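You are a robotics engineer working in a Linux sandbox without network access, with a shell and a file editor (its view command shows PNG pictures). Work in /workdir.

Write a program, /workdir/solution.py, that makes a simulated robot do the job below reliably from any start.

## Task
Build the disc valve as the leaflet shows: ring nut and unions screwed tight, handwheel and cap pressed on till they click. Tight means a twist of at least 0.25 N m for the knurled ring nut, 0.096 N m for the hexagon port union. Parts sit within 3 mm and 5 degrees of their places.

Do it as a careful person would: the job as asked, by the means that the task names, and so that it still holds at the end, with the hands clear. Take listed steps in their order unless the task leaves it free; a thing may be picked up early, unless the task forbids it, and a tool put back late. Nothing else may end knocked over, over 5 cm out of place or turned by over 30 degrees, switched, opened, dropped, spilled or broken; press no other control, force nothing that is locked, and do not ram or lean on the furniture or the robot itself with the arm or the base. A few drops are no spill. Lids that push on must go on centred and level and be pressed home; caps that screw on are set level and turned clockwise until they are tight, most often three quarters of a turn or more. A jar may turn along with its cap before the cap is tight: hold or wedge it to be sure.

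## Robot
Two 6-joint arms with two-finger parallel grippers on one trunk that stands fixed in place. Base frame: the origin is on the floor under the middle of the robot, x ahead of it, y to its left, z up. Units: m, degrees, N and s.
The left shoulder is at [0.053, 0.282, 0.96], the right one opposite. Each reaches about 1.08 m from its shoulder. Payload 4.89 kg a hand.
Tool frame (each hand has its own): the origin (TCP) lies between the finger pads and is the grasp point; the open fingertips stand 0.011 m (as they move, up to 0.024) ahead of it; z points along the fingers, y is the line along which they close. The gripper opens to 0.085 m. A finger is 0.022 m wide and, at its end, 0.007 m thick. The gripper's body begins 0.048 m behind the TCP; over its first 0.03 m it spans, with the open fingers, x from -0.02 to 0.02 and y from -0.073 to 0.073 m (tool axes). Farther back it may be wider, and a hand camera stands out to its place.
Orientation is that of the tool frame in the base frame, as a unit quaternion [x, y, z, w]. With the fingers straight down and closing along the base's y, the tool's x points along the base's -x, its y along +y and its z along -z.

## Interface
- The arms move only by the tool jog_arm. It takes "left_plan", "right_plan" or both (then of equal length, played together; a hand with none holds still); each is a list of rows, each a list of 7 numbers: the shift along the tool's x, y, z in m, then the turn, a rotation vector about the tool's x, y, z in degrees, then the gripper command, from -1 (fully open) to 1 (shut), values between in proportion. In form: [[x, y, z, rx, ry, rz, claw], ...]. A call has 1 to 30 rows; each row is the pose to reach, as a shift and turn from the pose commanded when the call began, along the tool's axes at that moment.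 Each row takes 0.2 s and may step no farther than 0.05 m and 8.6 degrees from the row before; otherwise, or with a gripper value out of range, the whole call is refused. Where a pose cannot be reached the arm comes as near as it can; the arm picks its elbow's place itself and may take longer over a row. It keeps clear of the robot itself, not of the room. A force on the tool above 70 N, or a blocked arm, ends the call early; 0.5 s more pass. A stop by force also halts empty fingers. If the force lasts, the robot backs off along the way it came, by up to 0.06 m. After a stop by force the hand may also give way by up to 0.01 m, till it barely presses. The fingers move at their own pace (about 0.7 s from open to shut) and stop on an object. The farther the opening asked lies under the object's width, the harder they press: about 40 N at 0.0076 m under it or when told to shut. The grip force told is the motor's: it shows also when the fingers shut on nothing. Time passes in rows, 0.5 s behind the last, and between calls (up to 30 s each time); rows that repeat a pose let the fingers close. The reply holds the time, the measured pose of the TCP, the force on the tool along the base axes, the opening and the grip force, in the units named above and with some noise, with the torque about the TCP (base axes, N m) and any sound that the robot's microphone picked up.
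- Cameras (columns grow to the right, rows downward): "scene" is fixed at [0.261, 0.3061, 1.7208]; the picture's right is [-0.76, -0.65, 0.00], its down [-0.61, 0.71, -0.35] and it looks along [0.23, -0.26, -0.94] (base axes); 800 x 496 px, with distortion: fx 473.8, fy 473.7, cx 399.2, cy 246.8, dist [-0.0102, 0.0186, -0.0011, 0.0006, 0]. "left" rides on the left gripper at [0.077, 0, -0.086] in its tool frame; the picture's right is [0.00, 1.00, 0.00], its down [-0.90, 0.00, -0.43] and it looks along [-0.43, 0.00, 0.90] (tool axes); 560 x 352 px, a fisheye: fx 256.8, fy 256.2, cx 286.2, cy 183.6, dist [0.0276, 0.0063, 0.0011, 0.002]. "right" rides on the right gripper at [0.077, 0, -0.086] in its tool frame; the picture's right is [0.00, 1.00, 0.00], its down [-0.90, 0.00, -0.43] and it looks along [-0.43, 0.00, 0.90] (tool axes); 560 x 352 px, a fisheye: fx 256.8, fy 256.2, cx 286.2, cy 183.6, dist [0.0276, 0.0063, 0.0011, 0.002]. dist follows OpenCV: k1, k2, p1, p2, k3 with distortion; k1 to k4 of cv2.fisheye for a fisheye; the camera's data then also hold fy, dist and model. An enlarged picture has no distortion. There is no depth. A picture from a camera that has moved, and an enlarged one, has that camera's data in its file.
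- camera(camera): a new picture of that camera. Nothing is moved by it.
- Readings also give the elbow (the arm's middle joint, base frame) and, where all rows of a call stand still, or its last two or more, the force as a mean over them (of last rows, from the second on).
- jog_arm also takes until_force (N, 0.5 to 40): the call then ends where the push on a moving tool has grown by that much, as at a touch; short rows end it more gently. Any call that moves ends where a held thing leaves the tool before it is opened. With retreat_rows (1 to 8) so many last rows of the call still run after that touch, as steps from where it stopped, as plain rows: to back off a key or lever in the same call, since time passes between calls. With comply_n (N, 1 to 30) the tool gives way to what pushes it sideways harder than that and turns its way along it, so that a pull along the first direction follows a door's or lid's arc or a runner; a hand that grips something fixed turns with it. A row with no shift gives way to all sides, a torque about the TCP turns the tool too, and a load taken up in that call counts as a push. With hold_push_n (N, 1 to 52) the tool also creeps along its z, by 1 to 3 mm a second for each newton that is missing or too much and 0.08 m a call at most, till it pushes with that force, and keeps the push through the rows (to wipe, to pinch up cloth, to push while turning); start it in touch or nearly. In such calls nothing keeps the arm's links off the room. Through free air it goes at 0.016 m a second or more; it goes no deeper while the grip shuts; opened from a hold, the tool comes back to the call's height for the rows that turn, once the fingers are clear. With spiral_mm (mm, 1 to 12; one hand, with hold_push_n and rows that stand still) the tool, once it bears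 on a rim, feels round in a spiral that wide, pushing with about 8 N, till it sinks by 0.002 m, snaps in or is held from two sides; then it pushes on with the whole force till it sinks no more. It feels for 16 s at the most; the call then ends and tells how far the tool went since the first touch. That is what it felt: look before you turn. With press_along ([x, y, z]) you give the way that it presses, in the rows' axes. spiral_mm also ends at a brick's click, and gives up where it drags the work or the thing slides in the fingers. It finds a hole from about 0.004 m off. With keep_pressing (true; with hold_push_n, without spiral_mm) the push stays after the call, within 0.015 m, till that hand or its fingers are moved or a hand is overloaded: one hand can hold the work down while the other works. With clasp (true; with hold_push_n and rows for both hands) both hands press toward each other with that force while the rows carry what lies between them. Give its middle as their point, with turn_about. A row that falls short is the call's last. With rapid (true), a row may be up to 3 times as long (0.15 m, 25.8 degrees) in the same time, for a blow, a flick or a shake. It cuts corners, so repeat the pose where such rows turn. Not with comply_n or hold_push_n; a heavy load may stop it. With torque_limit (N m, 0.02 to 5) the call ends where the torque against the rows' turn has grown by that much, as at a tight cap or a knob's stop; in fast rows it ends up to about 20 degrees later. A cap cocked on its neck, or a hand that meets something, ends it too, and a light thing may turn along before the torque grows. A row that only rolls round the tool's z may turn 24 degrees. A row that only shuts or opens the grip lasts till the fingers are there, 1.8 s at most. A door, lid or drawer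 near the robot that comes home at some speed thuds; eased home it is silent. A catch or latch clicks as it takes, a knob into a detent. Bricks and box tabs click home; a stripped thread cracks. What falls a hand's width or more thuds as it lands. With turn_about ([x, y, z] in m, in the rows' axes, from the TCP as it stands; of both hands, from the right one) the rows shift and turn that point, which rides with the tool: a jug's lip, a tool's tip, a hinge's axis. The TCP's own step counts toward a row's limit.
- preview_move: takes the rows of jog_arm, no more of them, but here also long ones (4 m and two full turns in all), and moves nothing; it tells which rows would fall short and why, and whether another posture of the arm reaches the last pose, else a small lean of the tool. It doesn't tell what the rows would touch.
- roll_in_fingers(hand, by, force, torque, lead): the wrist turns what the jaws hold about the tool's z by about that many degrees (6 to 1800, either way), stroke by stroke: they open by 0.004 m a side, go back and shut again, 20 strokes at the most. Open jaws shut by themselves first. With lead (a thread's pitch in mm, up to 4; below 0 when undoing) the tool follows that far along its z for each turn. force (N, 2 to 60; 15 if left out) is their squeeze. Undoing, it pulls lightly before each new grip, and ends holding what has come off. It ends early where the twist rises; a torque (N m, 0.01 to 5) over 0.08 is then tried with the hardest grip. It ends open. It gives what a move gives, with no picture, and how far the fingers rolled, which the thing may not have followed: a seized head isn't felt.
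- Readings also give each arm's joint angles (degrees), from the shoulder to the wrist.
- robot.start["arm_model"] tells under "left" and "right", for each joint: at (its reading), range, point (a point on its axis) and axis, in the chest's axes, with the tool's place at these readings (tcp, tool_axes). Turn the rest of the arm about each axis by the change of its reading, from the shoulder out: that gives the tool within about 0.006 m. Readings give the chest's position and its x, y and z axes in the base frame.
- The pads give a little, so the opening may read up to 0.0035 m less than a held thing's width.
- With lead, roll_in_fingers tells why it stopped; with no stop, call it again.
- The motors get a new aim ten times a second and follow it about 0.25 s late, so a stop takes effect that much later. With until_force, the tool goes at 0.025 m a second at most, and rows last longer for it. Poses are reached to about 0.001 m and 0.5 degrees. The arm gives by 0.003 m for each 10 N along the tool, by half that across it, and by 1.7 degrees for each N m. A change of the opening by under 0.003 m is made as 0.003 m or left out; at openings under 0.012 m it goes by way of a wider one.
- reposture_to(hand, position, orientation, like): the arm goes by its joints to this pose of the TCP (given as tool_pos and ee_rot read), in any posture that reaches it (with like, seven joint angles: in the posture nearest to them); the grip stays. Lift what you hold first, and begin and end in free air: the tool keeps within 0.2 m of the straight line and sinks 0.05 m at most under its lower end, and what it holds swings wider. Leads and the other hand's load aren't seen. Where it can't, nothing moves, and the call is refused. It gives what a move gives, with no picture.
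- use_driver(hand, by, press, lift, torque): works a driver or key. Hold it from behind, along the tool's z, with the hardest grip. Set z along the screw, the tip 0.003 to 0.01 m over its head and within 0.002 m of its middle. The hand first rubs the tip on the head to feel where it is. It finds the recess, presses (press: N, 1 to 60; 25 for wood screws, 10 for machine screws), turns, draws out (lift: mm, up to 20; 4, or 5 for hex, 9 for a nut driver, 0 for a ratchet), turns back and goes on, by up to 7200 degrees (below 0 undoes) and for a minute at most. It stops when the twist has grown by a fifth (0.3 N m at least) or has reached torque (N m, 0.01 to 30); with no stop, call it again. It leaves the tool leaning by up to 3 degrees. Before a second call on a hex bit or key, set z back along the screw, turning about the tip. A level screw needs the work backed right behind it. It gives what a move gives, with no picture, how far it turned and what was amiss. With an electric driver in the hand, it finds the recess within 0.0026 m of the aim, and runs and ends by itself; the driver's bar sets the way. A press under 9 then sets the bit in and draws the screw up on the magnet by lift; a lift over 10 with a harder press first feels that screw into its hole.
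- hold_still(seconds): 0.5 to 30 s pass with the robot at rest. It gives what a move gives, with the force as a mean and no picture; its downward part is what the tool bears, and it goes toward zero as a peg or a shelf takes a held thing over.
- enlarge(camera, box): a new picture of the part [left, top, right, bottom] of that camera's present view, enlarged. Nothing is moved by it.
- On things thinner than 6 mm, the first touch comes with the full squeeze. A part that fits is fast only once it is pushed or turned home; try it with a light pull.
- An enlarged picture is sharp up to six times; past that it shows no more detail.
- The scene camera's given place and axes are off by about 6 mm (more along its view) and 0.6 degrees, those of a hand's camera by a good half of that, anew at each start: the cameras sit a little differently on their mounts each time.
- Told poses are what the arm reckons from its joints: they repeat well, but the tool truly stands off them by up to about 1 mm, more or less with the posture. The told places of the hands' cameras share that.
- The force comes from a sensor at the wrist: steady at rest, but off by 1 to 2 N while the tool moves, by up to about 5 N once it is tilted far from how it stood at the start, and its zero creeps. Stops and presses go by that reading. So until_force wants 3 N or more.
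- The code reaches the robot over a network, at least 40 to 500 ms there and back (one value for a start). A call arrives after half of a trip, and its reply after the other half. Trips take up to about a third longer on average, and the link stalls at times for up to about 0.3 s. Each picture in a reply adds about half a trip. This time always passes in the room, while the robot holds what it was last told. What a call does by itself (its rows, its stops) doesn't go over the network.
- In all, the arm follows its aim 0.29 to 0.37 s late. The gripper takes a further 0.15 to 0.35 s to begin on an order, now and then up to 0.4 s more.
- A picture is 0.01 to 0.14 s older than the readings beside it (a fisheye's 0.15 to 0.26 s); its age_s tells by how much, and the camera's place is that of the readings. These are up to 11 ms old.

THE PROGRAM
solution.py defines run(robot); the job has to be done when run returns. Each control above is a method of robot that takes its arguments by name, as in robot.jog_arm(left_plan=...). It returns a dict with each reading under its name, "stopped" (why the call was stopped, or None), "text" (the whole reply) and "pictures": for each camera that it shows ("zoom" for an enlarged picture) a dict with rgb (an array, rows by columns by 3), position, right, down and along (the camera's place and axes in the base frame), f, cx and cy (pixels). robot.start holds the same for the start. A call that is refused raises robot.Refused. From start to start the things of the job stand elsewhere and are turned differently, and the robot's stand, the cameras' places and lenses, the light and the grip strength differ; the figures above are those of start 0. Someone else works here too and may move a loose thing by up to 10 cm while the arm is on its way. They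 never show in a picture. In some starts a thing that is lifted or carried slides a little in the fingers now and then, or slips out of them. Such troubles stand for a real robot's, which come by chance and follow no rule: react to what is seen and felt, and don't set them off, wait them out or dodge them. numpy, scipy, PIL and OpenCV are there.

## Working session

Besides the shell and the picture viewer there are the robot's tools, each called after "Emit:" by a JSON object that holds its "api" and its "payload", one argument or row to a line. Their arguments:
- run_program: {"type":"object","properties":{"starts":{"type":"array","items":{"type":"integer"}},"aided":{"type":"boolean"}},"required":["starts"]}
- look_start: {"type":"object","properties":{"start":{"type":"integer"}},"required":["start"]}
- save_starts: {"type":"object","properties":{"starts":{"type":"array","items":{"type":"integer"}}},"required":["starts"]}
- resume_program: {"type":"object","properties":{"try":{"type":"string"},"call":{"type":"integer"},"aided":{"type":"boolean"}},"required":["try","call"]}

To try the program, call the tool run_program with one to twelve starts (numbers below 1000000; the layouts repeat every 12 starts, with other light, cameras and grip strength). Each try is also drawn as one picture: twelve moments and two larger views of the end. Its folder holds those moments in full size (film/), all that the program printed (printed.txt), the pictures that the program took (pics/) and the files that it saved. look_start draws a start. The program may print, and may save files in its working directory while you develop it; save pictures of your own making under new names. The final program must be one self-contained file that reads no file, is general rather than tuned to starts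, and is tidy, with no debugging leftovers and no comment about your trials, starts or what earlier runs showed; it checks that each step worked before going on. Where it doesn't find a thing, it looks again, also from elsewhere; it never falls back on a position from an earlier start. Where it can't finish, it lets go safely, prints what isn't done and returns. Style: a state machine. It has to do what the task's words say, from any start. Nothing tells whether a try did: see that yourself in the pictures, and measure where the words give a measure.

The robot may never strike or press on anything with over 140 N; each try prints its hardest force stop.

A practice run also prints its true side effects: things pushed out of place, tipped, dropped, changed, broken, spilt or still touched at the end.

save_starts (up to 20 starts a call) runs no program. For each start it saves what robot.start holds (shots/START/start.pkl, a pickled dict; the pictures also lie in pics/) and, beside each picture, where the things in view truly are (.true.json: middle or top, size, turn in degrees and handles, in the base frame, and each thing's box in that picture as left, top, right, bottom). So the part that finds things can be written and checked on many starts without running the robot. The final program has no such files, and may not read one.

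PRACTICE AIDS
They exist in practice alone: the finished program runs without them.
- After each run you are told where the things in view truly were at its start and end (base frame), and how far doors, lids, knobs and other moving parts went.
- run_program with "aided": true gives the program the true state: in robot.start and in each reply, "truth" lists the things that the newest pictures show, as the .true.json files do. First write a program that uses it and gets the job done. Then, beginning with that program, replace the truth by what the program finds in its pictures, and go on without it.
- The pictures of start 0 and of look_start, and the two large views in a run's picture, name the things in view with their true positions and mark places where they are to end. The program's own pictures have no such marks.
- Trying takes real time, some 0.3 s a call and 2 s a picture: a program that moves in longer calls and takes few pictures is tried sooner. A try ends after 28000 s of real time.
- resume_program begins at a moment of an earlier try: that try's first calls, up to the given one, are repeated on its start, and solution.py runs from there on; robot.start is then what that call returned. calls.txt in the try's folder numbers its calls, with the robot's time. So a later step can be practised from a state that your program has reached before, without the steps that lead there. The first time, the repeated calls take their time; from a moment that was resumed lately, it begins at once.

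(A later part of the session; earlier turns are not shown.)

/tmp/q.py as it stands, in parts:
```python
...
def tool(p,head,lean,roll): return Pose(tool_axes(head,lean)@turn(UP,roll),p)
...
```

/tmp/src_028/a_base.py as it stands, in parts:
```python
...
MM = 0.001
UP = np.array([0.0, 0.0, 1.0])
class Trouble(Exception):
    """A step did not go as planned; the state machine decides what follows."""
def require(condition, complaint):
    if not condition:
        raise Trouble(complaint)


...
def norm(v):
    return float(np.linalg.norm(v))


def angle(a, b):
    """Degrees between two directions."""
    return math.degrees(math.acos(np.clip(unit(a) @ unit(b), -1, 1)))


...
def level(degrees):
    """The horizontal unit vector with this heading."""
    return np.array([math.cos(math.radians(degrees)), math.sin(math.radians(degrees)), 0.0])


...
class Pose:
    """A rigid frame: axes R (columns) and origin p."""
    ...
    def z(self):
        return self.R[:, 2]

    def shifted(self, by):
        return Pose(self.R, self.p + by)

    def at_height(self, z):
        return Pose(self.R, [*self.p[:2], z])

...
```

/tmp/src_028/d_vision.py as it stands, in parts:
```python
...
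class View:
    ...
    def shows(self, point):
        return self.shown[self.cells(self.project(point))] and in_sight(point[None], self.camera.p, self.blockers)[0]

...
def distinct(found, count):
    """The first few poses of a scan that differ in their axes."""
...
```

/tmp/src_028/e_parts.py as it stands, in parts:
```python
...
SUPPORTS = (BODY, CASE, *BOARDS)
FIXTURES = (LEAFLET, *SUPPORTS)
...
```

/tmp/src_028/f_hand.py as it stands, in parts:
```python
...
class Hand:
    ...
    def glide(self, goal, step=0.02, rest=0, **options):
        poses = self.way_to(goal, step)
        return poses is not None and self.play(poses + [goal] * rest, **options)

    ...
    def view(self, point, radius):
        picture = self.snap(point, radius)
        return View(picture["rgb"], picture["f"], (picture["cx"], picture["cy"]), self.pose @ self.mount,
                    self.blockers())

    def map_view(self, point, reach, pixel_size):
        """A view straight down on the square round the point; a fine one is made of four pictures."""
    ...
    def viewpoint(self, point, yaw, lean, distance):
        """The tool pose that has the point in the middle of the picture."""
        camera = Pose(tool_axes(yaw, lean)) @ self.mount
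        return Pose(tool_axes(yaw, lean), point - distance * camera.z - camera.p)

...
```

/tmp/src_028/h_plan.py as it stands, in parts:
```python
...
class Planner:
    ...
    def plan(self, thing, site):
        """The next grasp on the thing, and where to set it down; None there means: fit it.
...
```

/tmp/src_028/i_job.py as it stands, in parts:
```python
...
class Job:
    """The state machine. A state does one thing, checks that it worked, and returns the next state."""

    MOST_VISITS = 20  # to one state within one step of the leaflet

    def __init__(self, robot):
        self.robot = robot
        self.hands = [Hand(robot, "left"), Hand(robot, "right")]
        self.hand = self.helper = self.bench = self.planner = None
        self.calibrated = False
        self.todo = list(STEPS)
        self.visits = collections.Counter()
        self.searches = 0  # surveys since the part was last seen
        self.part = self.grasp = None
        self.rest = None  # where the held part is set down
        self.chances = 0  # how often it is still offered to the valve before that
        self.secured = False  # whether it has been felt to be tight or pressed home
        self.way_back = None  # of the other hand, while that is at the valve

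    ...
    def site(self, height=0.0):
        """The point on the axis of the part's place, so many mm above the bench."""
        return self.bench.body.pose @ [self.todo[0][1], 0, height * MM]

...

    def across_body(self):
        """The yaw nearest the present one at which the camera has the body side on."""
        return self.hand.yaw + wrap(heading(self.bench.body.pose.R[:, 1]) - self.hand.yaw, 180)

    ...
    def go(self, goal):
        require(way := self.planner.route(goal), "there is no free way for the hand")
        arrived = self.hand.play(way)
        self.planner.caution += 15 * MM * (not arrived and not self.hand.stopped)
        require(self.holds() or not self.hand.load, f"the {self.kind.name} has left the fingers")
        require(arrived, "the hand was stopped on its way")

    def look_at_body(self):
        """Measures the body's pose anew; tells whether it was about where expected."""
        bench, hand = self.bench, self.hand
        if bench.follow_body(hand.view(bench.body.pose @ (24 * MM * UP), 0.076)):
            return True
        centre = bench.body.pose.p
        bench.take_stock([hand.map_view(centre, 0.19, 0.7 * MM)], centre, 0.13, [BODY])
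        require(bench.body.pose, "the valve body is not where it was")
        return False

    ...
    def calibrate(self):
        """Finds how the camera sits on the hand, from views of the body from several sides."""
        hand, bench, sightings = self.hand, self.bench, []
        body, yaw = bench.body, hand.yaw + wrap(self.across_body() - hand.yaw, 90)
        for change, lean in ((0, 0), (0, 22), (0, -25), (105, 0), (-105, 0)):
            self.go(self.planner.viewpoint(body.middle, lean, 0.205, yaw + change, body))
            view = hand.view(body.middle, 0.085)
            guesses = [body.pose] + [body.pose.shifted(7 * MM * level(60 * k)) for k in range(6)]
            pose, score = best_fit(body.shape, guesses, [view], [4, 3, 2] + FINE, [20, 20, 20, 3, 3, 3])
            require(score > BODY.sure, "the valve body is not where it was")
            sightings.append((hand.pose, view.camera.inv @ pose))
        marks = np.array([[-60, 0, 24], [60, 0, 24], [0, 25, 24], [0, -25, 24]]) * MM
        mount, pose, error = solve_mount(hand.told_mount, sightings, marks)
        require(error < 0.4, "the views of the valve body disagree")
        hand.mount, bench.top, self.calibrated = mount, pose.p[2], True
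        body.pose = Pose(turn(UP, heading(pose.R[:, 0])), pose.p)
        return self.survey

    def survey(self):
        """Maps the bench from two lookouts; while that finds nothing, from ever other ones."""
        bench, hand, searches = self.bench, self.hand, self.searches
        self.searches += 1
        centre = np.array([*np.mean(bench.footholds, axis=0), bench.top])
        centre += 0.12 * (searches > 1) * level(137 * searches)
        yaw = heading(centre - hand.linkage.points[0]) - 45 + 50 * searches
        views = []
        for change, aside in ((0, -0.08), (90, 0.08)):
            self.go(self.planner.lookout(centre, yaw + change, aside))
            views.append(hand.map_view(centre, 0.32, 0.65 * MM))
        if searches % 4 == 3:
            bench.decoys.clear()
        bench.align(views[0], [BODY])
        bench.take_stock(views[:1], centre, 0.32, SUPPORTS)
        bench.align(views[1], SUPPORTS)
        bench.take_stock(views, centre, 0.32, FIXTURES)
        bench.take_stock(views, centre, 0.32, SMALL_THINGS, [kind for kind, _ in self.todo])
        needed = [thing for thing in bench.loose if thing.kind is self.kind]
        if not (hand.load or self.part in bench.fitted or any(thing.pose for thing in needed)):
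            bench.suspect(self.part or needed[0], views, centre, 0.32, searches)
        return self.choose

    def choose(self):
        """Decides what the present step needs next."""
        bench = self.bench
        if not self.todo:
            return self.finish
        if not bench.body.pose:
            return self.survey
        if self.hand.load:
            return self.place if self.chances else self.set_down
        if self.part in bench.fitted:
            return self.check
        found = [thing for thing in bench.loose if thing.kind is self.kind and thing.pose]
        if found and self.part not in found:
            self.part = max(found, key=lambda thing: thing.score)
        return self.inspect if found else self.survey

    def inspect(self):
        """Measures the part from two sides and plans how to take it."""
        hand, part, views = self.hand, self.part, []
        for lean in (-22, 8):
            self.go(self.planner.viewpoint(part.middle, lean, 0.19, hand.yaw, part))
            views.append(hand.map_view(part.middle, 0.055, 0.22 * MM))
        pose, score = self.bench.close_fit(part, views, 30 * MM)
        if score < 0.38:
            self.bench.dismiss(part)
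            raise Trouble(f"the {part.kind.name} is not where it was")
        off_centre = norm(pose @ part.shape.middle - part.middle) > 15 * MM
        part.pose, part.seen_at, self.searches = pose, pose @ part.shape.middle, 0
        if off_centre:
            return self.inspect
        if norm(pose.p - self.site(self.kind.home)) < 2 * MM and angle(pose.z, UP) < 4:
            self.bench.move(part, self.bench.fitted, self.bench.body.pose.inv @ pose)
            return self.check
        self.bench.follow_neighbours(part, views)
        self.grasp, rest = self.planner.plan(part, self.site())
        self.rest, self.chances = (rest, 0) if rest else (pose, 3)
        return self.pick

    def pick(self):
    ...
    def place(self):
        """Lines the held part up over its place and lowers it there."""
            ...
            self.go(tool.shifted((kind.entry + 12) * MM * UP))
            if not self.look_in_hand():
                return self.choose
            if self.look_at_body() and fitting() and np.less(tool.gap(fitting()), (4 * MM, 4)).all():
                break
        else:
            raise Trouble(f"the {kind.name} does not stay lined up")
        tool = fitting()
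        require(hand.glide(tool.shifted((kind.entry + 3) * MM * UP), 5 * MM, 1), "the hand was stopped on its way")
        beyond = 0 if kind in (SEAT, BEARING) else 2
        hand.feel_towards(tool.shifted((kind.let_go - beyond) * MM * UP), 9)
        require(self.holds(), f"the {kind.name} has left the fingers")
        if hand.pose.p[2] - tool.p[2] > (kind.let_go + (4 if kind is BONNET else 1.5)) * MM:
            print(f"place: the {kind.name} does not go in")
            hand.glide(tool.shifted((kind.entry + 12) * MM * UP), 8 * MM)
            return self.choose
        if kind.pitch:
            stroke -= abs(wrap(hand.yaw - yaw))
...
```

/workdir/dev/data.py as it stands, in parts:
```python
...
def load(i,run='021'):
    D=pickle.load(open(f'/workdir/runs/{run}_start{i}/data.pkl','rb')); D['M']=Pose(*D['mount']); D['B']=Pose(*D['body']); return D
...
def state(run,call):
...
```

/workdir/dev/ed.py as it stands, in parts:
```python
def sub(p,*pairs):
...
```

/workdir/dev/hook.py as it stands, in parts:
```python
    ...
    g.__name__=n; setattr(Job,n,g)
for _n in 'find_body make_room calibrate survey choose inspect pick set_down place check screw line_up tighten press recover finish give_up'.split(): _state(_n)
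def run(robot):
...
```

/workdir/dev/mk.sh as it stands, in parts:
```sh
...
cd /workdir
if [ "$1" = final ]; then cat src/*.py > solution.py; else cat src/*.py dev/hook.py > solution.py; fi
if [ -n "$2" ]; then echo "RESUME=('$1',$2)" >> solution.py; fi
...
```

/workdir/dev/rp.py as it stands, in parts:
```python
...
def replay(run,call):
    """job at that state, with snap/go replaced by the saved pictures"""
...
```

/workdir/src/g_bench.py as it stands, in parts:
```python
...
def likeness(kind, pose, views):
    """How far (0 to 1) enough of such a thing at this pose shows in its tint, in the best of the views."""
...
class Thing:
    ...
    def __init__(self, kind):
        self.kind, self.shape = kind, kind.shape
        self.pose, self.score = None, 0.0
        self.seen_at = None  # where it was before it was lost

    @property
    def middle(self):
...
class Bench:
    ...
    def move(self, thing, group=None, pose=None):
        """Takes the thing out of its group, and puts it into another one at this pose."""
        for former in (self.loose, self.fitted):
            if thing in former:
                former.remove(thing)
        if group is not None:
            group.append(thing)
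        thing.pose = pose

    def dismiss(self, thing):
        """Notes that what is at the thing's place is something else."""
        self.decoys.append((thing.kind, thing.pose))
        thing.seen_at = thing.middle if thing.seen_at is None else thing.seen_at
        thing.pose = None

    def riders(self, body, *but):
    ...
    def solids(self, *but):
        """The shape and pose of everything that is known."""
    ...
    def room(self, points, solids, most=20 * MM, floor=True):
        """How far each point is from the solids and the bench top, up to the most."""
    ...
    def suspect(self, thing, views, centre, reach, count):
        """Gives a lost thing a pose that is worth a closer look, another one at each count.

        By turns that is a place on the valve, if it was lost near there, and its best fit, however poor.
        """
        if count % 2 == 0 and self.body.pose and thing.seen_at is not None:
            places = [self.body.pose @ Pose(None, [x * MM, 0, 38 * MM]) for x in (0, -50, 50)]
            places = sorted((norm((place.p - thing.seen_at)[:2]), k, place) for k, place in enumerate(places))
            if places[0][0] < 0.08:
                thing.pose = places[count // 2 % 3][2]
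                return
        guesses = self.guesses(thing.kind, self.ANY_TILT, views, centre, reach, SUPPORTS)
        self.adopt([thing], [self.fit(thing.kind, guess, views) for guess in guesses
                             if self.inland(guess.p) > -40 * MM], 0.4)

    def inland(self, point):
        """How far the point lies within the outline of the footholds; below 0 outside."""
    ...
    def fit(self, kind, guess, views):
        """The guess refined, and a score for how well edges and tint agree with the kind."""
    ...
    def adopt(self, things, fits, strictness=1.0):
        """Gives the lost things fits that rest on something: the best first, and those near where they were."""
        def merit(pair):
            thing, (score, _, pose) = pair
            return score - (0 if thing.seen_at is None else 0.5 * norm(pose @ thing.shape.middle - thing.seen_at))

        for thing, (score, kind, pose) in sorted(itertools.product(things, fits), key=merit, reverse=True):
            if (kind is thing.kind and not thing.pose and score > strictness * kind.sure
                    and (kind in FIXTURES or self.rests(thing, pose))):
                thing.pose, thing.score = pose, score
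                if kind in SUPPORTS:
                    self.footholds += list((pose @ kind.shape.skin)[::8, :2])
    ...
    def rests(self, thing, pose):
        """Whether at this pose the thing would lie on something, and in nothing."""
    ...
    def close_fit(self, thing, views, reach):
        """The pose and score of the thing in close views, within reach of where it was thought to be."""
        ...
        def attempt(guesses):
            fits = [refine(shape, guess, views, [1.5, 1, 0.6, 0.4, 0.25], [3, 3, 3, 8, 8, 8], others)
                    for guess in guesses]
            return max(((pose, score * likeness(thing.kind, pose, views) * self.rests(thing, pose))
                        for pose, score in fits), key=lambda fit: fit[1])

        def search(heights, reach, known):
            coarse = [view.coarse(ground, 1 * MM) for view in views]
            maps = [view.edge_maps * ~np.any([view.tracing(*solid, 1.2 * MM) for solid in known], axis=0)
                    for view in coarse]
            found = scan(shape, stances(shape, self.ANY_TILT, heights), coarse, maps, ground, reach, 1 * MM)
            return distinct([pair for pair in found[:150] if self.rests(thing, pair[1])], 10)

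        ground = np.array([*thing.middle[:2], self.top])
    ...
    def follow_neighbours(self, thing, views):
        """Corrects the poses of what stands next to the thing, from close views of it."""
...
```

View /tmp/m.jpg

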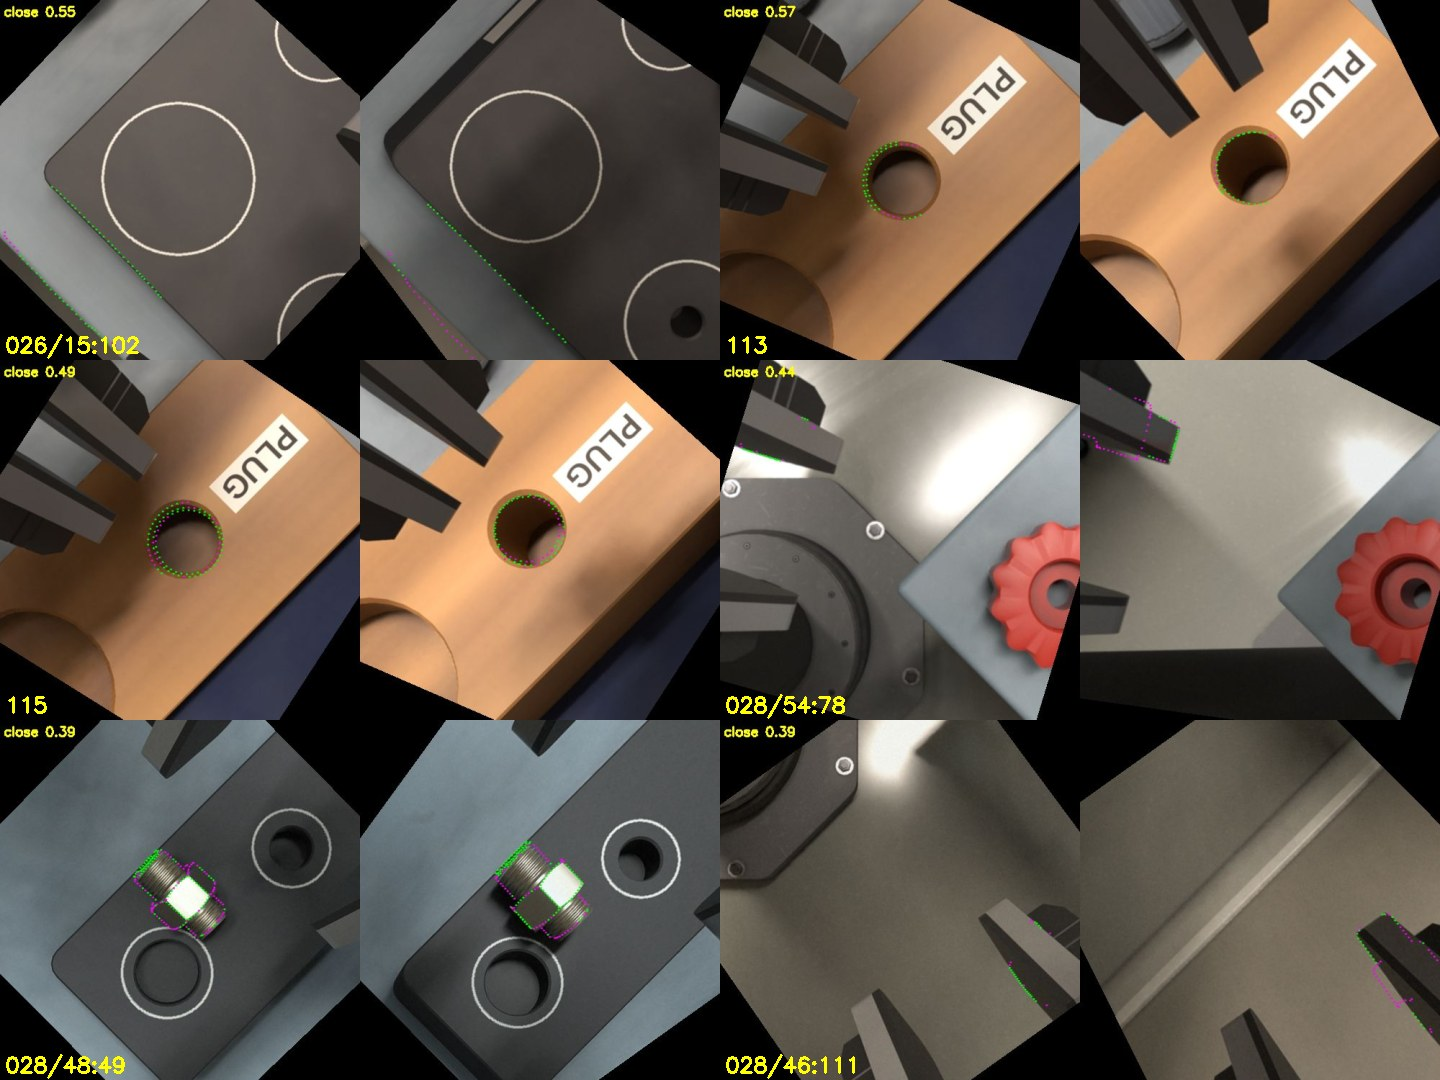

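```bash
cd /workdir; grep -h -B6 -A8 "held thing left\|has left the fingers" runs/028_start46/log.txt | grep -v "stock\|    f0" | cut -c1-190 | tail -60; cat > /tmp/q1.py <<'E'
exec(open('/workdir/dev/rp.py').read())
for f in sorted(glob.glob('/workdir/runs/02[3-8]_start*/log.txt')):
    run=f.split('/')[-2]; L=open(f).read().split('\n')
    for i,l in enumerate(L):
        if 'TROUBLE' in l and 'left the fingers' in l:
            prev=[m for m in L[:i] if '==' in m][-1]; call=int(re.search(r'call (\d+)',L[i+1]).group(1))
            try: job=state(run,call)
            except Exception as e: print(run,'?'); continue
            h=job.hand; b=job.bench
            if not h.load: continue
            P=h.pose@h.held; m=P@h.load.middle
            nxt=[x for x in L[i:] if ' close ' in x and float(x.split()[2])>.4][:1]
            c2=[int(re.search(r'call (\d+)',x).group(1)) for x in L[i+2:] if '== pick' in x or '== check' in x][:1]
            s=''
            if c2:
                j2=state(run,c2[0]); p=j2.part
                if p.pose is not None:
                    q=p.pose if p not in j2.bench.fitted else j2.bench.body.pose@p.pose
                    s='landed %.0f mm away tilt %.0f'%(norm((q@p.shape.middle-m)[:2])*1000,angle(q.z,UP))
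            print(run,call,prev.split('==')[1].split('call')[0],'height %.0f'%(((P@h.load.skin)[:,2].min()-b.top)*1000),'inland %.0f'%(b.inland(m)*1000),s, 'thud' if 'thud' in L[i-2]+L[i-1] else '')
E
python3 /tmp/q1.py
```

```text
 195.8     close 0.62 f024 moved [ 0.1  0.2 -0.1] tilt 0 foot 0.5  true d[ 0.1 -0.4  0.4] tilt 0
 195.8     plan w17+14 lean 0 fit
 195.8 == pick bearing call 93 real 384 rss 484
 198.2     pick 0.64 [-0.  -0.1 -0.1] f025
 201.9     feel False [ 0.4 -0.2  0.3] F [ 0.  -0.4 -0.1]
 203.4 == place bearing call 97 real 397 rss 484
 206.3    ! jog_arm stopped in row 11 (left hand): the held thing left the tool; the commanded pose is now the measured one heard: thud
 206.3     short go place [66.1 31.8]
 206.3 TROUBLE the bearing has left the fingers
 206.3 == recover bearing call 98 real 402 rss 484
 210.9 == survey bearing call 101 real 409 rss 484
 219.7 == inspect bearing call 111 real 436 rss 484
 229.4     close 0.66 f027 moved [ 0.1  0.2 -0.8] tilt 0 foot 0.0  true d[ 0.5 -0.4 -0.1] tilt 0
 229.4     plan w17+14 lean 0 fit
 229.4 == pick bearing call 115 real 449 rss 484
--
 507.4     close 0.47 f055 moved [0.1 0.  0.2] tilt 90 foot -0.3  true d[0.3 0.2 0.5] tilt 90
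 507.4     plan w27+10 lean 0 rest tilt 90
 507.4 == pick port union call 248 real 1126 rss 484
 551.9     pick 0.52 [-0.1 -0.3 -0.2] f056
 555.7     feel False [-0.1 -0.1  0.6] F [0.6 0.3 0. ]
 557.3 == set_down port union call 253 real 2810 rss 484
 559.4    ! jog_arm stopped in row 7 (left hand): the held thing left the tool; the commanded pose is now the measured one heard: thud
 559.4     short go set_down [46.5 89.4]
 559.4 TROUBLE the port union has left the fingers
 559.4 == recover port union call 254 real 2813 rss 484
 564.0 == survey port union call 257 real 2818 rss 484
 576.0 == inspect port union call 267 real 2854 rss 484
 593.7     close 0.53 f058 moved [-2.8  0.8  0.6] tilt 90 foot -0.1  true d[ 0.7 -0.1  0.7] tilt 90
 593.7     plan w27+14 lean 0 rest tilt 90
 593.7 == pick port union call 271 real 2884 rss 484
023_start8 228  set_down port union  height 56 inland 28 landed 23 mm away tilt 90 
023_start8 374  place port union  height 47 inland 127 landed 5 mm away tilt 0 
023_start9 56  place spindle  height 50 inland 22 landed 2 mm away tilt 0 
023_start9 364  place port union  height 48 inland 41 landed 2 mm away tilt 0 
024_start22 57  place spindle  height 50 inland 36 landed 16 mm away tilt 0 
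024_start22 118  place bonnet  height 96 inland 106 landed 60 mm away tilt 114 
024_start22 156  place bonnet  height 95 inland 44 landed 1 mm away tilt 0 
024_start22 415  set_down port union  height 42 inland 43 landed 39 mm away tilt 90 
024_start22 453  place port union  height 48 inland 35 landed 9 mm away tilt 0 
024_start23 100  place bonnet  height 70 inland 32 landed 1 mm away tilt 0 
026_start15 56  place spindle  height 49 inland 67 landed 31 mm away tilt 62 
026_start15 374  set_down port union  height 63 inland 1 landed 38 mm away tilt 90 
027_start46 88  place bearing  height 95 inland 131  thud
027_start48 37  place seat  height 59 inland 124 landed 0 mm away tilt 0 
028_start46 98  place bearing  height 96 inland 136 landed 32 mm away tilt 0 thud
028_start46 254  set_down port union  height 62 inland -11 landed 111 mm away tilt 90 thud
028_start48 214  set_down port union  height 41 inland 36 landed 1 mm away tilt 0 
028_start48 237  place port union  height 46 inland 69 landed 1 mm away tilt 0 
028_start48 268  place port union  height 36 inland 64 landed 150 mm away tilt 90 
028_start48 361  set_down port union  height 255 inland 36 landed 2 mm away tilt 0 thud
028_start52 234  place port union  height 47 inland 88 landed 41 mm away tilt 0 
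028_start54 416  place port union  height 47 inland 50 landed 28 mm away tilt 90 
028_start54 439  set_down port union  height 40 inland 60 landed 99 mm away tilt 90 
028_start56 135  place ring nut  height 76 inland 105 landed 1 mm away tilt 0 
028_start57 232  place port union  height 45 inland 47  
028_start61 239  set_down port union  height 62 inland -23 landed 46 mm away tilt 90 
028_start61 369  set_down port union  height 44 inland 125 landed 1 mm away tilt 90 
```

```bash
cd /workdir; sed -n '/== pick port union call 271/,/== inspect port union call 430/p' runs/028_start46/log.txt | grep -v "screw\|twist_to\|bear_down\|  body True\|part True\|    f0" | cut -c1-190
```

```text
 593.7 == pick port union call 271 real 2884 rss 484
 605.3     pick 0.52 [ 0.2  0.1 -0.1] f059
 609.8     feel False [0.1 0.  0.9] F [ 0.4 -0.3  0. ]
 611.7 == set_down port union call 276 real 3230 rss 484
 617.6     held True 0.55 f060 [-0.6 -0.   1.2] 0.8 deg w 26.9  true d[ 0.3 -0.3 -1.2] tilt 90
 623.6    ! jog_arm stopped in row 5 (left hand): the force on the tool changed by as much as was asked; the commanded pose now li
 623.6     feel True [-0.1 -0.2  0.7] F [ 0.4 -0.1 -0.4]
 628.0 == inspect port union call 282 real 3281 rss 484
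 633.4     close 0.50 f061 moved [0.4 0.7 0.7] tilt 90 foot 15.5  true d[ 0.1 -0.3  0.2] tilt 90
 633.4     plan w20+14 lean 55 rest tilt 0
 633.4 == pick port union call 286 real 3299 rss 484
 645.0     pick 0.61 [-0.4  0.2 -0.1] f062
 649.5     feel False [ 0.2 -0.5  0.3] F [-0.5  1.5  0.7]
 651.2 == set_down port union call 291 real 3327 rss 484
 656.8     held True 0.63 f063 [ 0.2 -0.4  0.7] 0.1 deg w 19.7  true d[ 0.7 -0.1 -0.7] tilt 0
 662.8    ! jog_arm stopped in row 5 (left hand): the force on the tool changed by as much as was asked; the commanded pose now li
 662.8     feel True [0.3 0.5 2.3] F [ 0.4 -0.3  0.4]
 666.9 == inspect port union call 297 real 3361 rss 484
 673.9     close 0.62 f064 moved [-0.6  0.3 -0.2] tilt 0 foot 15.9  true d[ 0.3 -0.5  0.3] tilt 0
 673.9     plan w13+14 lean 0 fit
 673.9 == pick port union call 301 real 3376 rss 484
 678.7     pick 0.68 [ 0.5 -0.1  0.1] f065
 683.3     feel False [-0.1  0.  -0.3] F [ 0.1 -0.1 -0.1]
 685.0 == place port union call 306 real 3393 rss 484
 692.0     held True 0.56 f066 [-1.1 -0.   0.3] 0.6 deg w 12.5  true d[-0.3  0.6 -0.9] tilt 1
 699.9    ! jog_arm stopped in row 3 (left hand): the force on the tool changed by as much as was asked; the commanded pose now li
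 699.9     feel True [-0.3 -0.3  1.6] F [ 0.4  0.3 -0.3]
 709.5     place True yaw -240.0>-176.1 z 64.2 F [-2.7 -2.   3.2] T 0.025 w 12.5
 713.3 == check port union call 315 real 3481 rss 484
 734.6     feel False [-0.2  0.4 -0.4] F [ 0.4  0.1 -0.4]
 755.6     feel False [0.3 0.2 0.3] F [ 0.1  0.6 -0.2]
 777.8     feel False [ 0.2 -0.2  0.1] F [ 0.3  0.1 -0.3]
 799.1     feel False [ 0.1 -0.2  0.1] F [ 0.3  0.  -0.1]
 810.0    ! jog_arm stopped in row 5 (left hand): the torque grew by the amount asked; the commanded pose is now the measured one
 817.7 == line_up port union call 357 real 3758 rss 484
 832.7 == tighten port union call 360 real 3774 rss 484
 841.6     feel False [ 0.4 -0.  -0.2] F [-0.1  0.3  0.2]
 890.8 == check port union call 390 real 3959 rss 484
 901.7 == survey port union call 394 real 3975 rss 484
 919.9     stock eaflet 61, e body 75, e case 84,  board 76,  board 51, dwheel 59,  gauge 47,  gauge 37, cap 67,  union LOST
 919.9     suspect ('0.30', array([624.6, 186.7, 769.7]), 93, ' true d[133.6 164.7  -1.3] tilt 0', 'f081')
 919.9 == inspect port union call 404 real 4027 rss 484
 952.2     close 0.12 f082 moved [ 50.2  37.1 -18.1] tilt 90 foot 1.9  true d[183.7 201.8 -19.4] tilt 0
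 952.2 TROUBLE the port union is not where it was
 952.2 == recover port union call 408 real 4098 rss 484
 986.8 == survey port union call 410 real 4131 rss 484
 999.0     stock eaflet 62, e body 61, e case 74,  board 76,  board 50, dwheel 56,  gauge 44,  gauge 41, cap 58,  union LOST
 999.0     suspect None
 999.0 == survey port union call 420 real 4191 rss 484
1036.3     stock eaflet 53, e body 61, e case 79,  board 75,  board 51, dwheel 60,  gauge 44,  gauge 0, cap 57,  union LOST
1036.3     suspect ('0.12', array([672.4, 222.1, 758.6]), 11, ' true d[181.4 200.1 -12.4] tilt 0', 'f085')
1036.3 == inspect port union call 430 real 4278 rss 484
```

```bash
cd /workdir; cat runs/02[3-8]_start*/log.txt | grep TROUBLE | sed 's/.*TROUBLE//' | sort | uniq -c | sort -rn; cat dev/ed.py; cat dev/stats.py
```

```text
     30  the port union is not where it was
     18  there is no free way for the hand
     18  the bearing cannot be grasped where it lies
     17  the port union has left the fingers
     14  a hand was stopped on its way
     12  the seat cannot be grasped where it lies
     11  the hand was stopped on its way
      5  the seat is not where it was
      3  the spindle has left the fingers
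      3  the fingers met something above the port union
      3  the bonnet is not where it was
      3  the bonnet has left the fingers
      2  the valve body is not where it was
      2  the cap cannot be grasped where it lies
      2  the bearing has left the fingers
      2  a hand cannot rise
      1  the seat has left the fingers
      1  the ring nut has left the fingers
      1  the other hand cannot get back
      1  the handwheel is not where it was
      1  the bonnet cannot be grasped where it lies
      1  the bearing is not where it was
def sub(p,*pairs):
    s=open('/workdir/'+p).read()
    for a,b in pairs:
        assert s.count(a)==1,(p,a,s.count(a)); s=s.replace(a,b)
    open('/workdir/'+p,'w').write(s)
import re,glob,sys,collections,numpy as np
D=collections.defaultdict(list)
for f in sorted(sum([glob.glob('runs/%s_start*/log.txt'%r) for r in sys.argv[1:]],[])):
    kind=None
    for l in open(f):
        m=re.search(r'== \w+ (.*) call',l)
        if m: kind=m.group(1); continue
        m=re.search(r' (close|held|part|pick|body) (True |False )?(0\.\d+)',l)
        if not m: continue
        d=re.search(r'true d\[([^\]]*)\]',l); e=np.linalg.norm([float(x) for x in d.group(1).split()]) if d else -1
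        t=re.search(r'tilt (\d+)',l); lying=m.group(1)=='close' and t and int(t.group(1))>40
        D[m.group(1),kind if m.group(1)!='body' else '', 'lying' if lying else ''].append((float(m.group(3)),e,f.split('/')[1][:3]+'/'+f.split('/')[1][9:]+':'+re.search(r'f\d\d\d',l).group(0)))
for k in sorted(D):
    g=sorted(s for s,e,_ in D[k] if e<3.5); b=[(s,round(e),w) for s,e,w in D[k] if e>=3.5]
    print(k,len(g),'low',g[:4],'med',np.median(g) if g else None,'BAD' if b else '',b if b else '')
```

```bash
cd /workdir; cat > /tmp/e1.py <<'E'
exec(open('/workdir/dev/ed.py').read())
sub('src/g_bench.py',
('''        self.seen_at = None  # where it was before it was lost
''','''        self.seen_at = None  # where it was before it was lost
        self.doubtful = True  # whether it is lost, or only a faint sight speaks for its pose
'''),
('''            group.append(thing)
        thing.pose = pose
''','''            group.append(thing)
        thing.pose, thing.doubtful = pose, pose is None
'''),
('''        thing.seen_at = thing.middle if thing.seen_at is None else thing.seen_at
        thing.pose = None
''','''        thing.seen_at = thing.middle if thing.seen_at is None else thing.seen_at
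        thing.pose, thing.doubtful = None, True
'''),
('''        def merit(pair):
            thing, (score, _, pose) = pair
            return score - (0 if thing.seen_at is None else 0.5 * norm(pose @ thing.shape.middle - thing.seen_at))

        for thing, (score, kind, pose) in sorted(itertools.product(things, fits), key=merit, reverse=True):
            if (kind is thing.kind and not thing.pose and score > strictness * kind.sure
                    and (kind in FIXTURES or self.rests(thing, pose))):
                thing.pose, thing.score = pose, score
''','''        def stray(thing, pose):
            return 0 if thing.seen_at is None else norm(pose @ thing.shape.middle - thing.seen_at)

        pairs = [(thing, score, pose) for thing in things for score, kind, pose in fits
                 if kind is thing.kind and score > strictness * kind.sure]
        for thing, score, pose in sorted(pairs, key=lambda pair: 0.5 * stray(pair[0], pair[2]) - pair[1]):
            kind = thing.kind
            if not thing.pose and (kind in FIXTURES or self.rests(thing, pose)):
                thing.pose, thing.score = pose, score
                thing.doubtful = score < 0.42 and (thing.doubtful or stray(thing, pose) > 10 * MM)
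'''),
('''            return max(((pose, score * likeness(thing.kind, pose, views) * self.rests(thing, pose))
                        for pose, score in fits), key=lambda fit: fit[1])
''','''            return max(((pose, score * likeness(thing.kind, pose, views) * self.rests(thing, pose)
                         * any(view.shows(pose @ shape.middle) for view in views))
                        for pose, score in fits), key=lambda fit: fit[1])
'''),
('''            return distinct([pair for pair in found[:150] if self.rests(thing, pair[1])], 10)
''','''            found = [pair for pair in found[:150] if self.rests(thing, pair[1])]
            return distinct(found, 10) + [pose for _, pose in found if abs(pose.z[2]) < 0.01][:4]
'''))
sub('src/i_job.py',
('''    MOST_VISITS = 20  # to one state within one step of the leaflet
''','''    MOST_VISITS = 30  # to one state within one step of the leaflet
    PATIENCE = 4  # surveys for a part that is not needed yet
'''),
('''        self.searches = 0  # surveys since the part was last seen
''','''        self.searches = 0  # surveys since a part was last found
'''),
('''    def across_body(self):
''','''    def missing(self):
        """The parts in doubt that have to be found before the work goes on.

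        At first that is each of them, as the hand must not come down on a part that it does not know of.
        """
        parts = [thing for thing in self.bench.loose if thing.kind in dict(self.todo)]
        if self.hand.load or self.part in self.bench.fitted:
            return []
        if self.searches > self.PATIENCE:
            parts = [thing for thing in parts if thing.kind is self.kind]
            return parts if all(thing.doubtful for thing in parts) else []
        return [thing for thing in parts if thing.doubtful]

    def across_body(self):
'''),
('''    def look_at_body(self):
''','''    def look_at_loose(self, thing):
        """Measures a loose thing from two sides. It stays in doubt unless it showed in the middle of the views."""
        hand, bench, views = self.hand, self.bench, []
        for lean in (-22, 8):
            self.go(self.planner.viewpoint(thing.middle, lean, 0.19, hand.yaw, thing))
            views.append(hand.map_view(thing.middle, 0.055, 0.22 * MM))
        pose, score = bench.close_fit(thing, views, 30 * MM)
        if score < 0.38:
            bench.dismiss(thing)
            raise Trouble(f"the {thing.kind.name} is not where it was")
        thing.doubtful = norm(pose @ thing.shape.middle - thing.middle) > 15 * MM
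        thing.pose, thing.seen_at = pose, pose @ thing.shape.middle
        if not thing.doubtful:
            self.searches = 0
            bench.follow_neighbours(thing, views)

    def look_at_body(self):
'''),
('''            guesses = [body.pose] + [body.pose.shifted(7 * MM * level(60 * k)) for k in range(6)]
''','''            guesses = [body.pose] + [body.pose.shifted((7, 14)[k % 2] * MM * level(30 * k)) for k in range(12)]
'''),
('''        needed = [thing for thing in bench.loose if thing.kind is self.kind]
        if not (hand.load or self.part in bench.fitted or any(thing.pose for thing in needed)):
            bench.suspect(self.part or needed[0], views, centre, 0.32, searches)
        return self.choose
''','''        if lost := [thing for thing in self.missing() if not thing.pose]:
            bench.suspect(self.part if self.part in lost else lost[0], views, centre, 0.32, searches)
        return self.choose
'''),
('''        found = [thing for thing in bench.loose if thing.kind is self.kind and thing.pose]
        if found and self.part not in found:
            self.part = max(found, key=lambda thing: thing.score)
        return self.inspect if found else self.survey

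    def inspect(self):
        """Measures the part from two sides and plans how to take it."""
        hand, part, views = self.hand, self.part, []
        for lean in (-22, 8):
            self.go(self.planner.viewpoint(part.middle, lean, 0.19, hand.yaw, part))
            views.append(hand.map_view(part.middle, 0.055, 0.22 * MM))
        pose, score = self.bench.close_fit(part, views, 30 * MM)
        if score < 0.38:
            self.bench.dismiss(part)
            raise Trouble(f"the {part.kind.name} is not where it was")
        off_centre = norm(pose @ part.shape.middle - part.middle) > 15 * MM
        part.pose, part.seen_at, self.searches = pose, pose @ part.shape.middle, 0
        if off_centre:
            return self.inspect
        if norm(pose.p - self.site(self.kind.home)) < 2 * MM and angle(pose.z, UP) < 4:
            self.bench.move(part, self.bench.fitted, self.bench.body.pose.inv @ pose)
            return self.check
        self.bench.follow_neighbours(part, views)
        self.grasp, rest = self.planner.plan(part, self.site())
        self.rest, self.chances = (rest, 0) if rest else (pose, 3)
        return self.pick
''','''        if missing := self.missing():
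            return self.confirm if any(thing.pose for thing in missing) else self.survey
        self.part = min((thing for thing in bench.loose if thing.kind is self.kind and not thing.doubtful),
                        key=lambda thing: (thing is not self.part, norm(thing.middle - self.site())))
        return self.inspect

    def confirm(self):
        """Takes a close look at a part that has shown only faintly."""
        self.look_at_loose(next(thing for thing in self.missing() if thing.pose))
        return self.choose

    def inspect(self):
        """Measures the part and plans how to take it."""
        bench, part = self.bench, self.part
        self.look_at_loose(part)
        if part.doubtful:
            return self.inspect
        if norm(part.pose.p - self.site(self.kind.home)) < 2 * MM and angle(part.pose.z, UP) < 4:
            bench.move(part, bench.fitted, bench.body.pose.inv @ part.pose)
            return self.check
        self.grasp, rest = self.planner.plan(part, self.site())
        self.rest, self.chances = (rest, 0) if rest else (part.pose, 3)
        return self.pick
'''),
('''        require(hand.glide(tool.shifted((kind.entry + 3) * MM * UP), 5 * MM, 1), "the hand was stopped on its way")
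''','''        require(hand.glide(tool.shifted((kind.entry + 12) * MM * UP), 5 * MM, 1), "the hand was stopped on its way")
'''))
sub('dev/hook.py',("calibrate survey choose inspect","calibrate survey choose confirm inspect"))
E
python3 /tmp/e1.py; echo "Thing.doubtful=False" >> dev/rp.py; dev/mk.sh; awk 'length>120{print FILENAME": "FNR}' src/*.py
```

```text
2380 solution.py
```

```bash
cd /workdir; cat > /tmp/e1.py <<'E'
exec(open('/workdir/dev/ed.py').read())
sub('src/g_bench.py',
('''        By turns that is a place on the valve, if it was lost near there, and its best fit, however poor.
        """
        if count % 2 == 0 and self.body.pose and thing.seen_at is not None:
            places = [self.body.pose @ Pose(None, [x * MM, 0, 38 * MM]) for x in (0, -50, 50)]
            places = sorted((norm((place.p - thing.seen_at)[:2]), k, place) for k, place in enumerate(places))
            if places[0][0] < 0.08:
                thing.pose = places[count // 2 % 3][2]
                return
        guesses = self.guesses(thing.kind, self.ANY_TILT, views, centre, reach, SUPPORTS)
        self.adopt([thing], [self.fit(thing.kind, guess, views) for guess in guesses
                             if self.inland(guess.p) > -40 * MM], 0.4)
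''','''        By turns that is where it was lost or a place on the valve near there, and its best fit, however poor.
        """
        if count % 2 == 0 and self.body.pose and thing.seen_at is not None:
            places = [thing.seen_at] + [self.body.pose @ [x * MM, 0, 0] for x in (0, -50, 50)]
            places = [place for place in places if norm((place - thing.seen_at)[:2]) < 0.11]
            places.sort(key=lambda place: norm((place - thing.seen_at)[:2]))
            pose = Pose(None, places[count // 2 % len(places)]).at_height(self.top)
            while self.room(pose @ thing.shape.surface, self.solids(), floor=False).min() < 0:
                pose = pose.shifted(4 * MM * UP)
            thing.pose = pose
        else:
            guesses = self.guesses(thing.kind, self.ANY_TILT, views, centre, reach, SUPPORTS)
            self.adopt([thing], [self.fit(thing.kind, guess, views) for guess in guesses
                                 if self.inland(guess.p) > -40 * MM], 0.4)
'''))
sub('src/i_job.py',
('''    PATIENCE = 4  # surveys for a part that is not needed yet
''',''),
('''        At first that is each of them, as the hand must not come down on a part that it does not know of.
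        """
        parts = [thing for thing in self.bench.loose if thing.kind in dict(self.todo)]
        if self.hand.load or self.part in self.bench.fitted:
            return []
        if self.searches > self.PATIENCE:
            parts = [thing for thing in parts if thing.kind is self.kind]
            return parts if all(thing.doubtful for thing in parts) else []
        return [thing for thing in parts if thing.doubtful]
''','''        At first that is any of them, as the hand must not come down on a part that it does not know of.
        When the search drags on, one of the kind that is due will do.
        """
        kinds = dict(self.todo[:1] if self.searches > 3 else self.todo)
        parts = [thing for thing in self.bench.loose if thing.kind in kinds]
        missing = [thing for thing in parts if thing.doubtful]
        busy = self.hand.load or self.part in self.bench.fitted
        return [] if busy or (self.searches > 8 and missing != parts) else missing
'''),
('''        self.look_at_loose(next(thing for thing in self.missing() if thing.pose))
        return self.choose
''','''        thing = next(thing for thing in self.missing() if thing.pose)
        try:
            self.look_at_loose(thing)
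        except Trouble:
            self.bench.dismiss(thing)
            raise
        return self.choose
'''))
sub('src/g_bench.py',
('''        self.decoys.append((thing.kind, thing.pose))
        thing.seen_at = thing.middle if thing.seen_at is None else thing.seen_at
        thing.pose, thing.doubtful = None, True
''','''        if thing.pose:
            self.decoys.append((thing.kind, thing.pose))
            thing.pose, thing.doubtful = None, True
'''))
E
python3 /tmp/e1.py; grep -n "seen_at" src/*.py
```

```text
src/g_bench.py:32:        self.seen_at = None  # where it was before it was lost
src/g_bench.py:118:                former, thing.seen_at, thing.pose = thing.pose, thing.middle, None
src/g_bench.py:123:                self.seek([thing], views, thing.seen_at, 0.11, wanted)
src/g_bench.py:142:        if count % 2 == 0 and self.body.pose and thing.seen_at is not None:
src/g_bench.py:143:            places = [thing.seen_at] + [self.body.pose @ [x * MM, 0, 0] for x in (0, -50, 50)]
src/g_bench.py:144:            places = [place for place in places if norm((place - thing.seen_at)[:2]) < 0.11]
src/g_bench.py:145:            places.sort(key=lambda place: norm((place - thing.seen_at)[:2]))
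src/g_bench.py:197:            return 0 if thing.seen_at is None else norm(pose @ thing.shape.middle - thing.seen_at)
src/i_job.py:87:        thing.pose, thing.seen_at = pose, pose @ thing.shape.middle
src/i_job.py:466:                self.part.seen_at = hand.pose.at_height(bench.top).p
```

```bash
cd /workdir; cat > /tmp/e1.py <<'E'
exec(open('/workdir/dev/ed.py').read())
sub('src/g_bench.py',
('''            self.decoys.append((thing.kind, thing.pose))
            thing.pose, thing.doubtful = None, True
''','''            self.decoys.append((thing.kind, thing.pose))
            thing.seen_at = thing.seen_at if thing.doubtful else thing.middle
            thing.pose, thing.doubtful = None, True
'''))
sub('src/i_job.py',
('''        thing.pose, thing.seen_at = pose, pose @ thing.shape.middle
''','''        thing.pose = pose
'''))
E
python3 /tmp/e1.py; dev/mk.sh
cat > dev/b2.py <<'E'
exec(open('/workdir/dev/rp.py').read())
cases=[]
for f in sorted(glob.glob('/workdir/runs/02[678]_start*/log.txt')):
    run=f.split('/')[-2]; L=open(f).read().split('\n')
    for i,l in enumerate(L):
        m=re.search(r'close (\S+) (f\d+) moved \[(.*?)\] tilt (\d+) foot (\S+)\s+true d\[(.*?)\] tilt (\d+)',l)
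        if m and '== inspect port union' in L[i-1]:
            mv,d=(np.array([float(x) for x in m.group(k).split()]) for k in (3,6)); sc=float(m.group(1))
            if (sc<=0.455 and norm(d)<5) or (sc>.3 and norm(d)>5): cases.append((run,int(re.search(r'call (\d+)',L[i-1]).group(1)),sc,mv-d,d))
for run,call,sc,true,d in cases[int(sys.argv[1])::2]:
    job=replay(run,call); b=job.bench; cf=b.close_fit
    def f(t,views,reach):
        t0=time.time(); r=cf(t,views,reach)
        print(run,call,'was %.2f'%sc,d,'now %.2f tilt %.0f'%(r[1],angle(r[0].z,UP)),np.round((r[0]@t.shape.middle-t.middle)*1000-true,1),'%.0fs'%(time.time()-t0),flush=True); raise Trouble
    b.close_fit=f
    try: job.inspect()
    except Trouble: pass
E
dev/two.sh dev/b2.py 0 1
```

```text
2387 solution.py
026_start12 192 was 0.43 [ 0.2 -0.7  1.3] now 0.50 tilt 90 [-0.2 -0.9  1. ] 3s
026_start15 402 was 0.43 [ 0.2 -0.3 -0.2] now 0.45 tilt 90 [-0.1 -0.2  0.6] 3s
026_start30 235 was 0.41 [-0.  -0.4  1.4] now 0.48 tilt 90 [ 0.8 -0.1  0. ] 2s
027_start50 315 was 0.42 [-0.2  0.2 -0.2] now 0.38 tilt 90 [-1.2 -0.5  1.3] 3s
028_start46 498 was 0.32 [373.2 100.5  -9.5] now 0.15 tilt 90 [369.5 102.8 -15.8] 24s
028_start46 643 was 0.37 [134.9 231.7 -12.3] now 0.16 tilt 90 [142.8 240.6 -31. ] 22s
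028_start52 345 was 0.39 [-0.  -0.1 -0.3] now 0.45 tilt 90 [ 0.1 -0.3  0.3] 3s
Traceback (most recent call last):
  File "/workdir/dev/b2.py", line 11, in <module>
    job=replay(run,call); b=job.bench; cf=b.close_fit
  File "<string>", line 4, in replay
FileNotFoundError: [Errno 2] No such file or directory: '/workdir/runs/028_start53/calls.txt'
026_start12 207 was 0.45 [-0.9 -0.1  0.5] now 0.44 tilt 90 [-0.5 -1.   0.3] 3s
026_start30 230 was 0.45 [ 0.  -0.2  1.9] now 0.46 tilt 90 [  7.3 -26.8   1.1] 2s
027_start50 300 was 0.43 [0.7 0.3 0.3] now 0.41 tilt 90 [0.9 0.4 1.1] 3s
028_start46 430 was 0.37 [144.4 236.7 -17.9] now 0.30 tilt 90 [141.1 231.2 -26.3] 24s
028_start46 597 was 0.39 [-188.7 -259.   -12.8] now 0.12 tilt 58 [-243.  -270.6  -16.3] 22s
028_start48 204 was 0.39 [-1.7  1.6  0.8] now 0.37 tilt 80 [-1.2  1.5  1.2] 3s
028_start52 360 was 0.45 [0.1 0.5 0.5] now 0.49 tilt 90 [-0.2 -0.1  0.6] 2s
028_start54 367 was 0.44 [-229.5  103.1  -18.2] now 0.17 tilt 65 [-223.   105.9  -20.8] 21s
```

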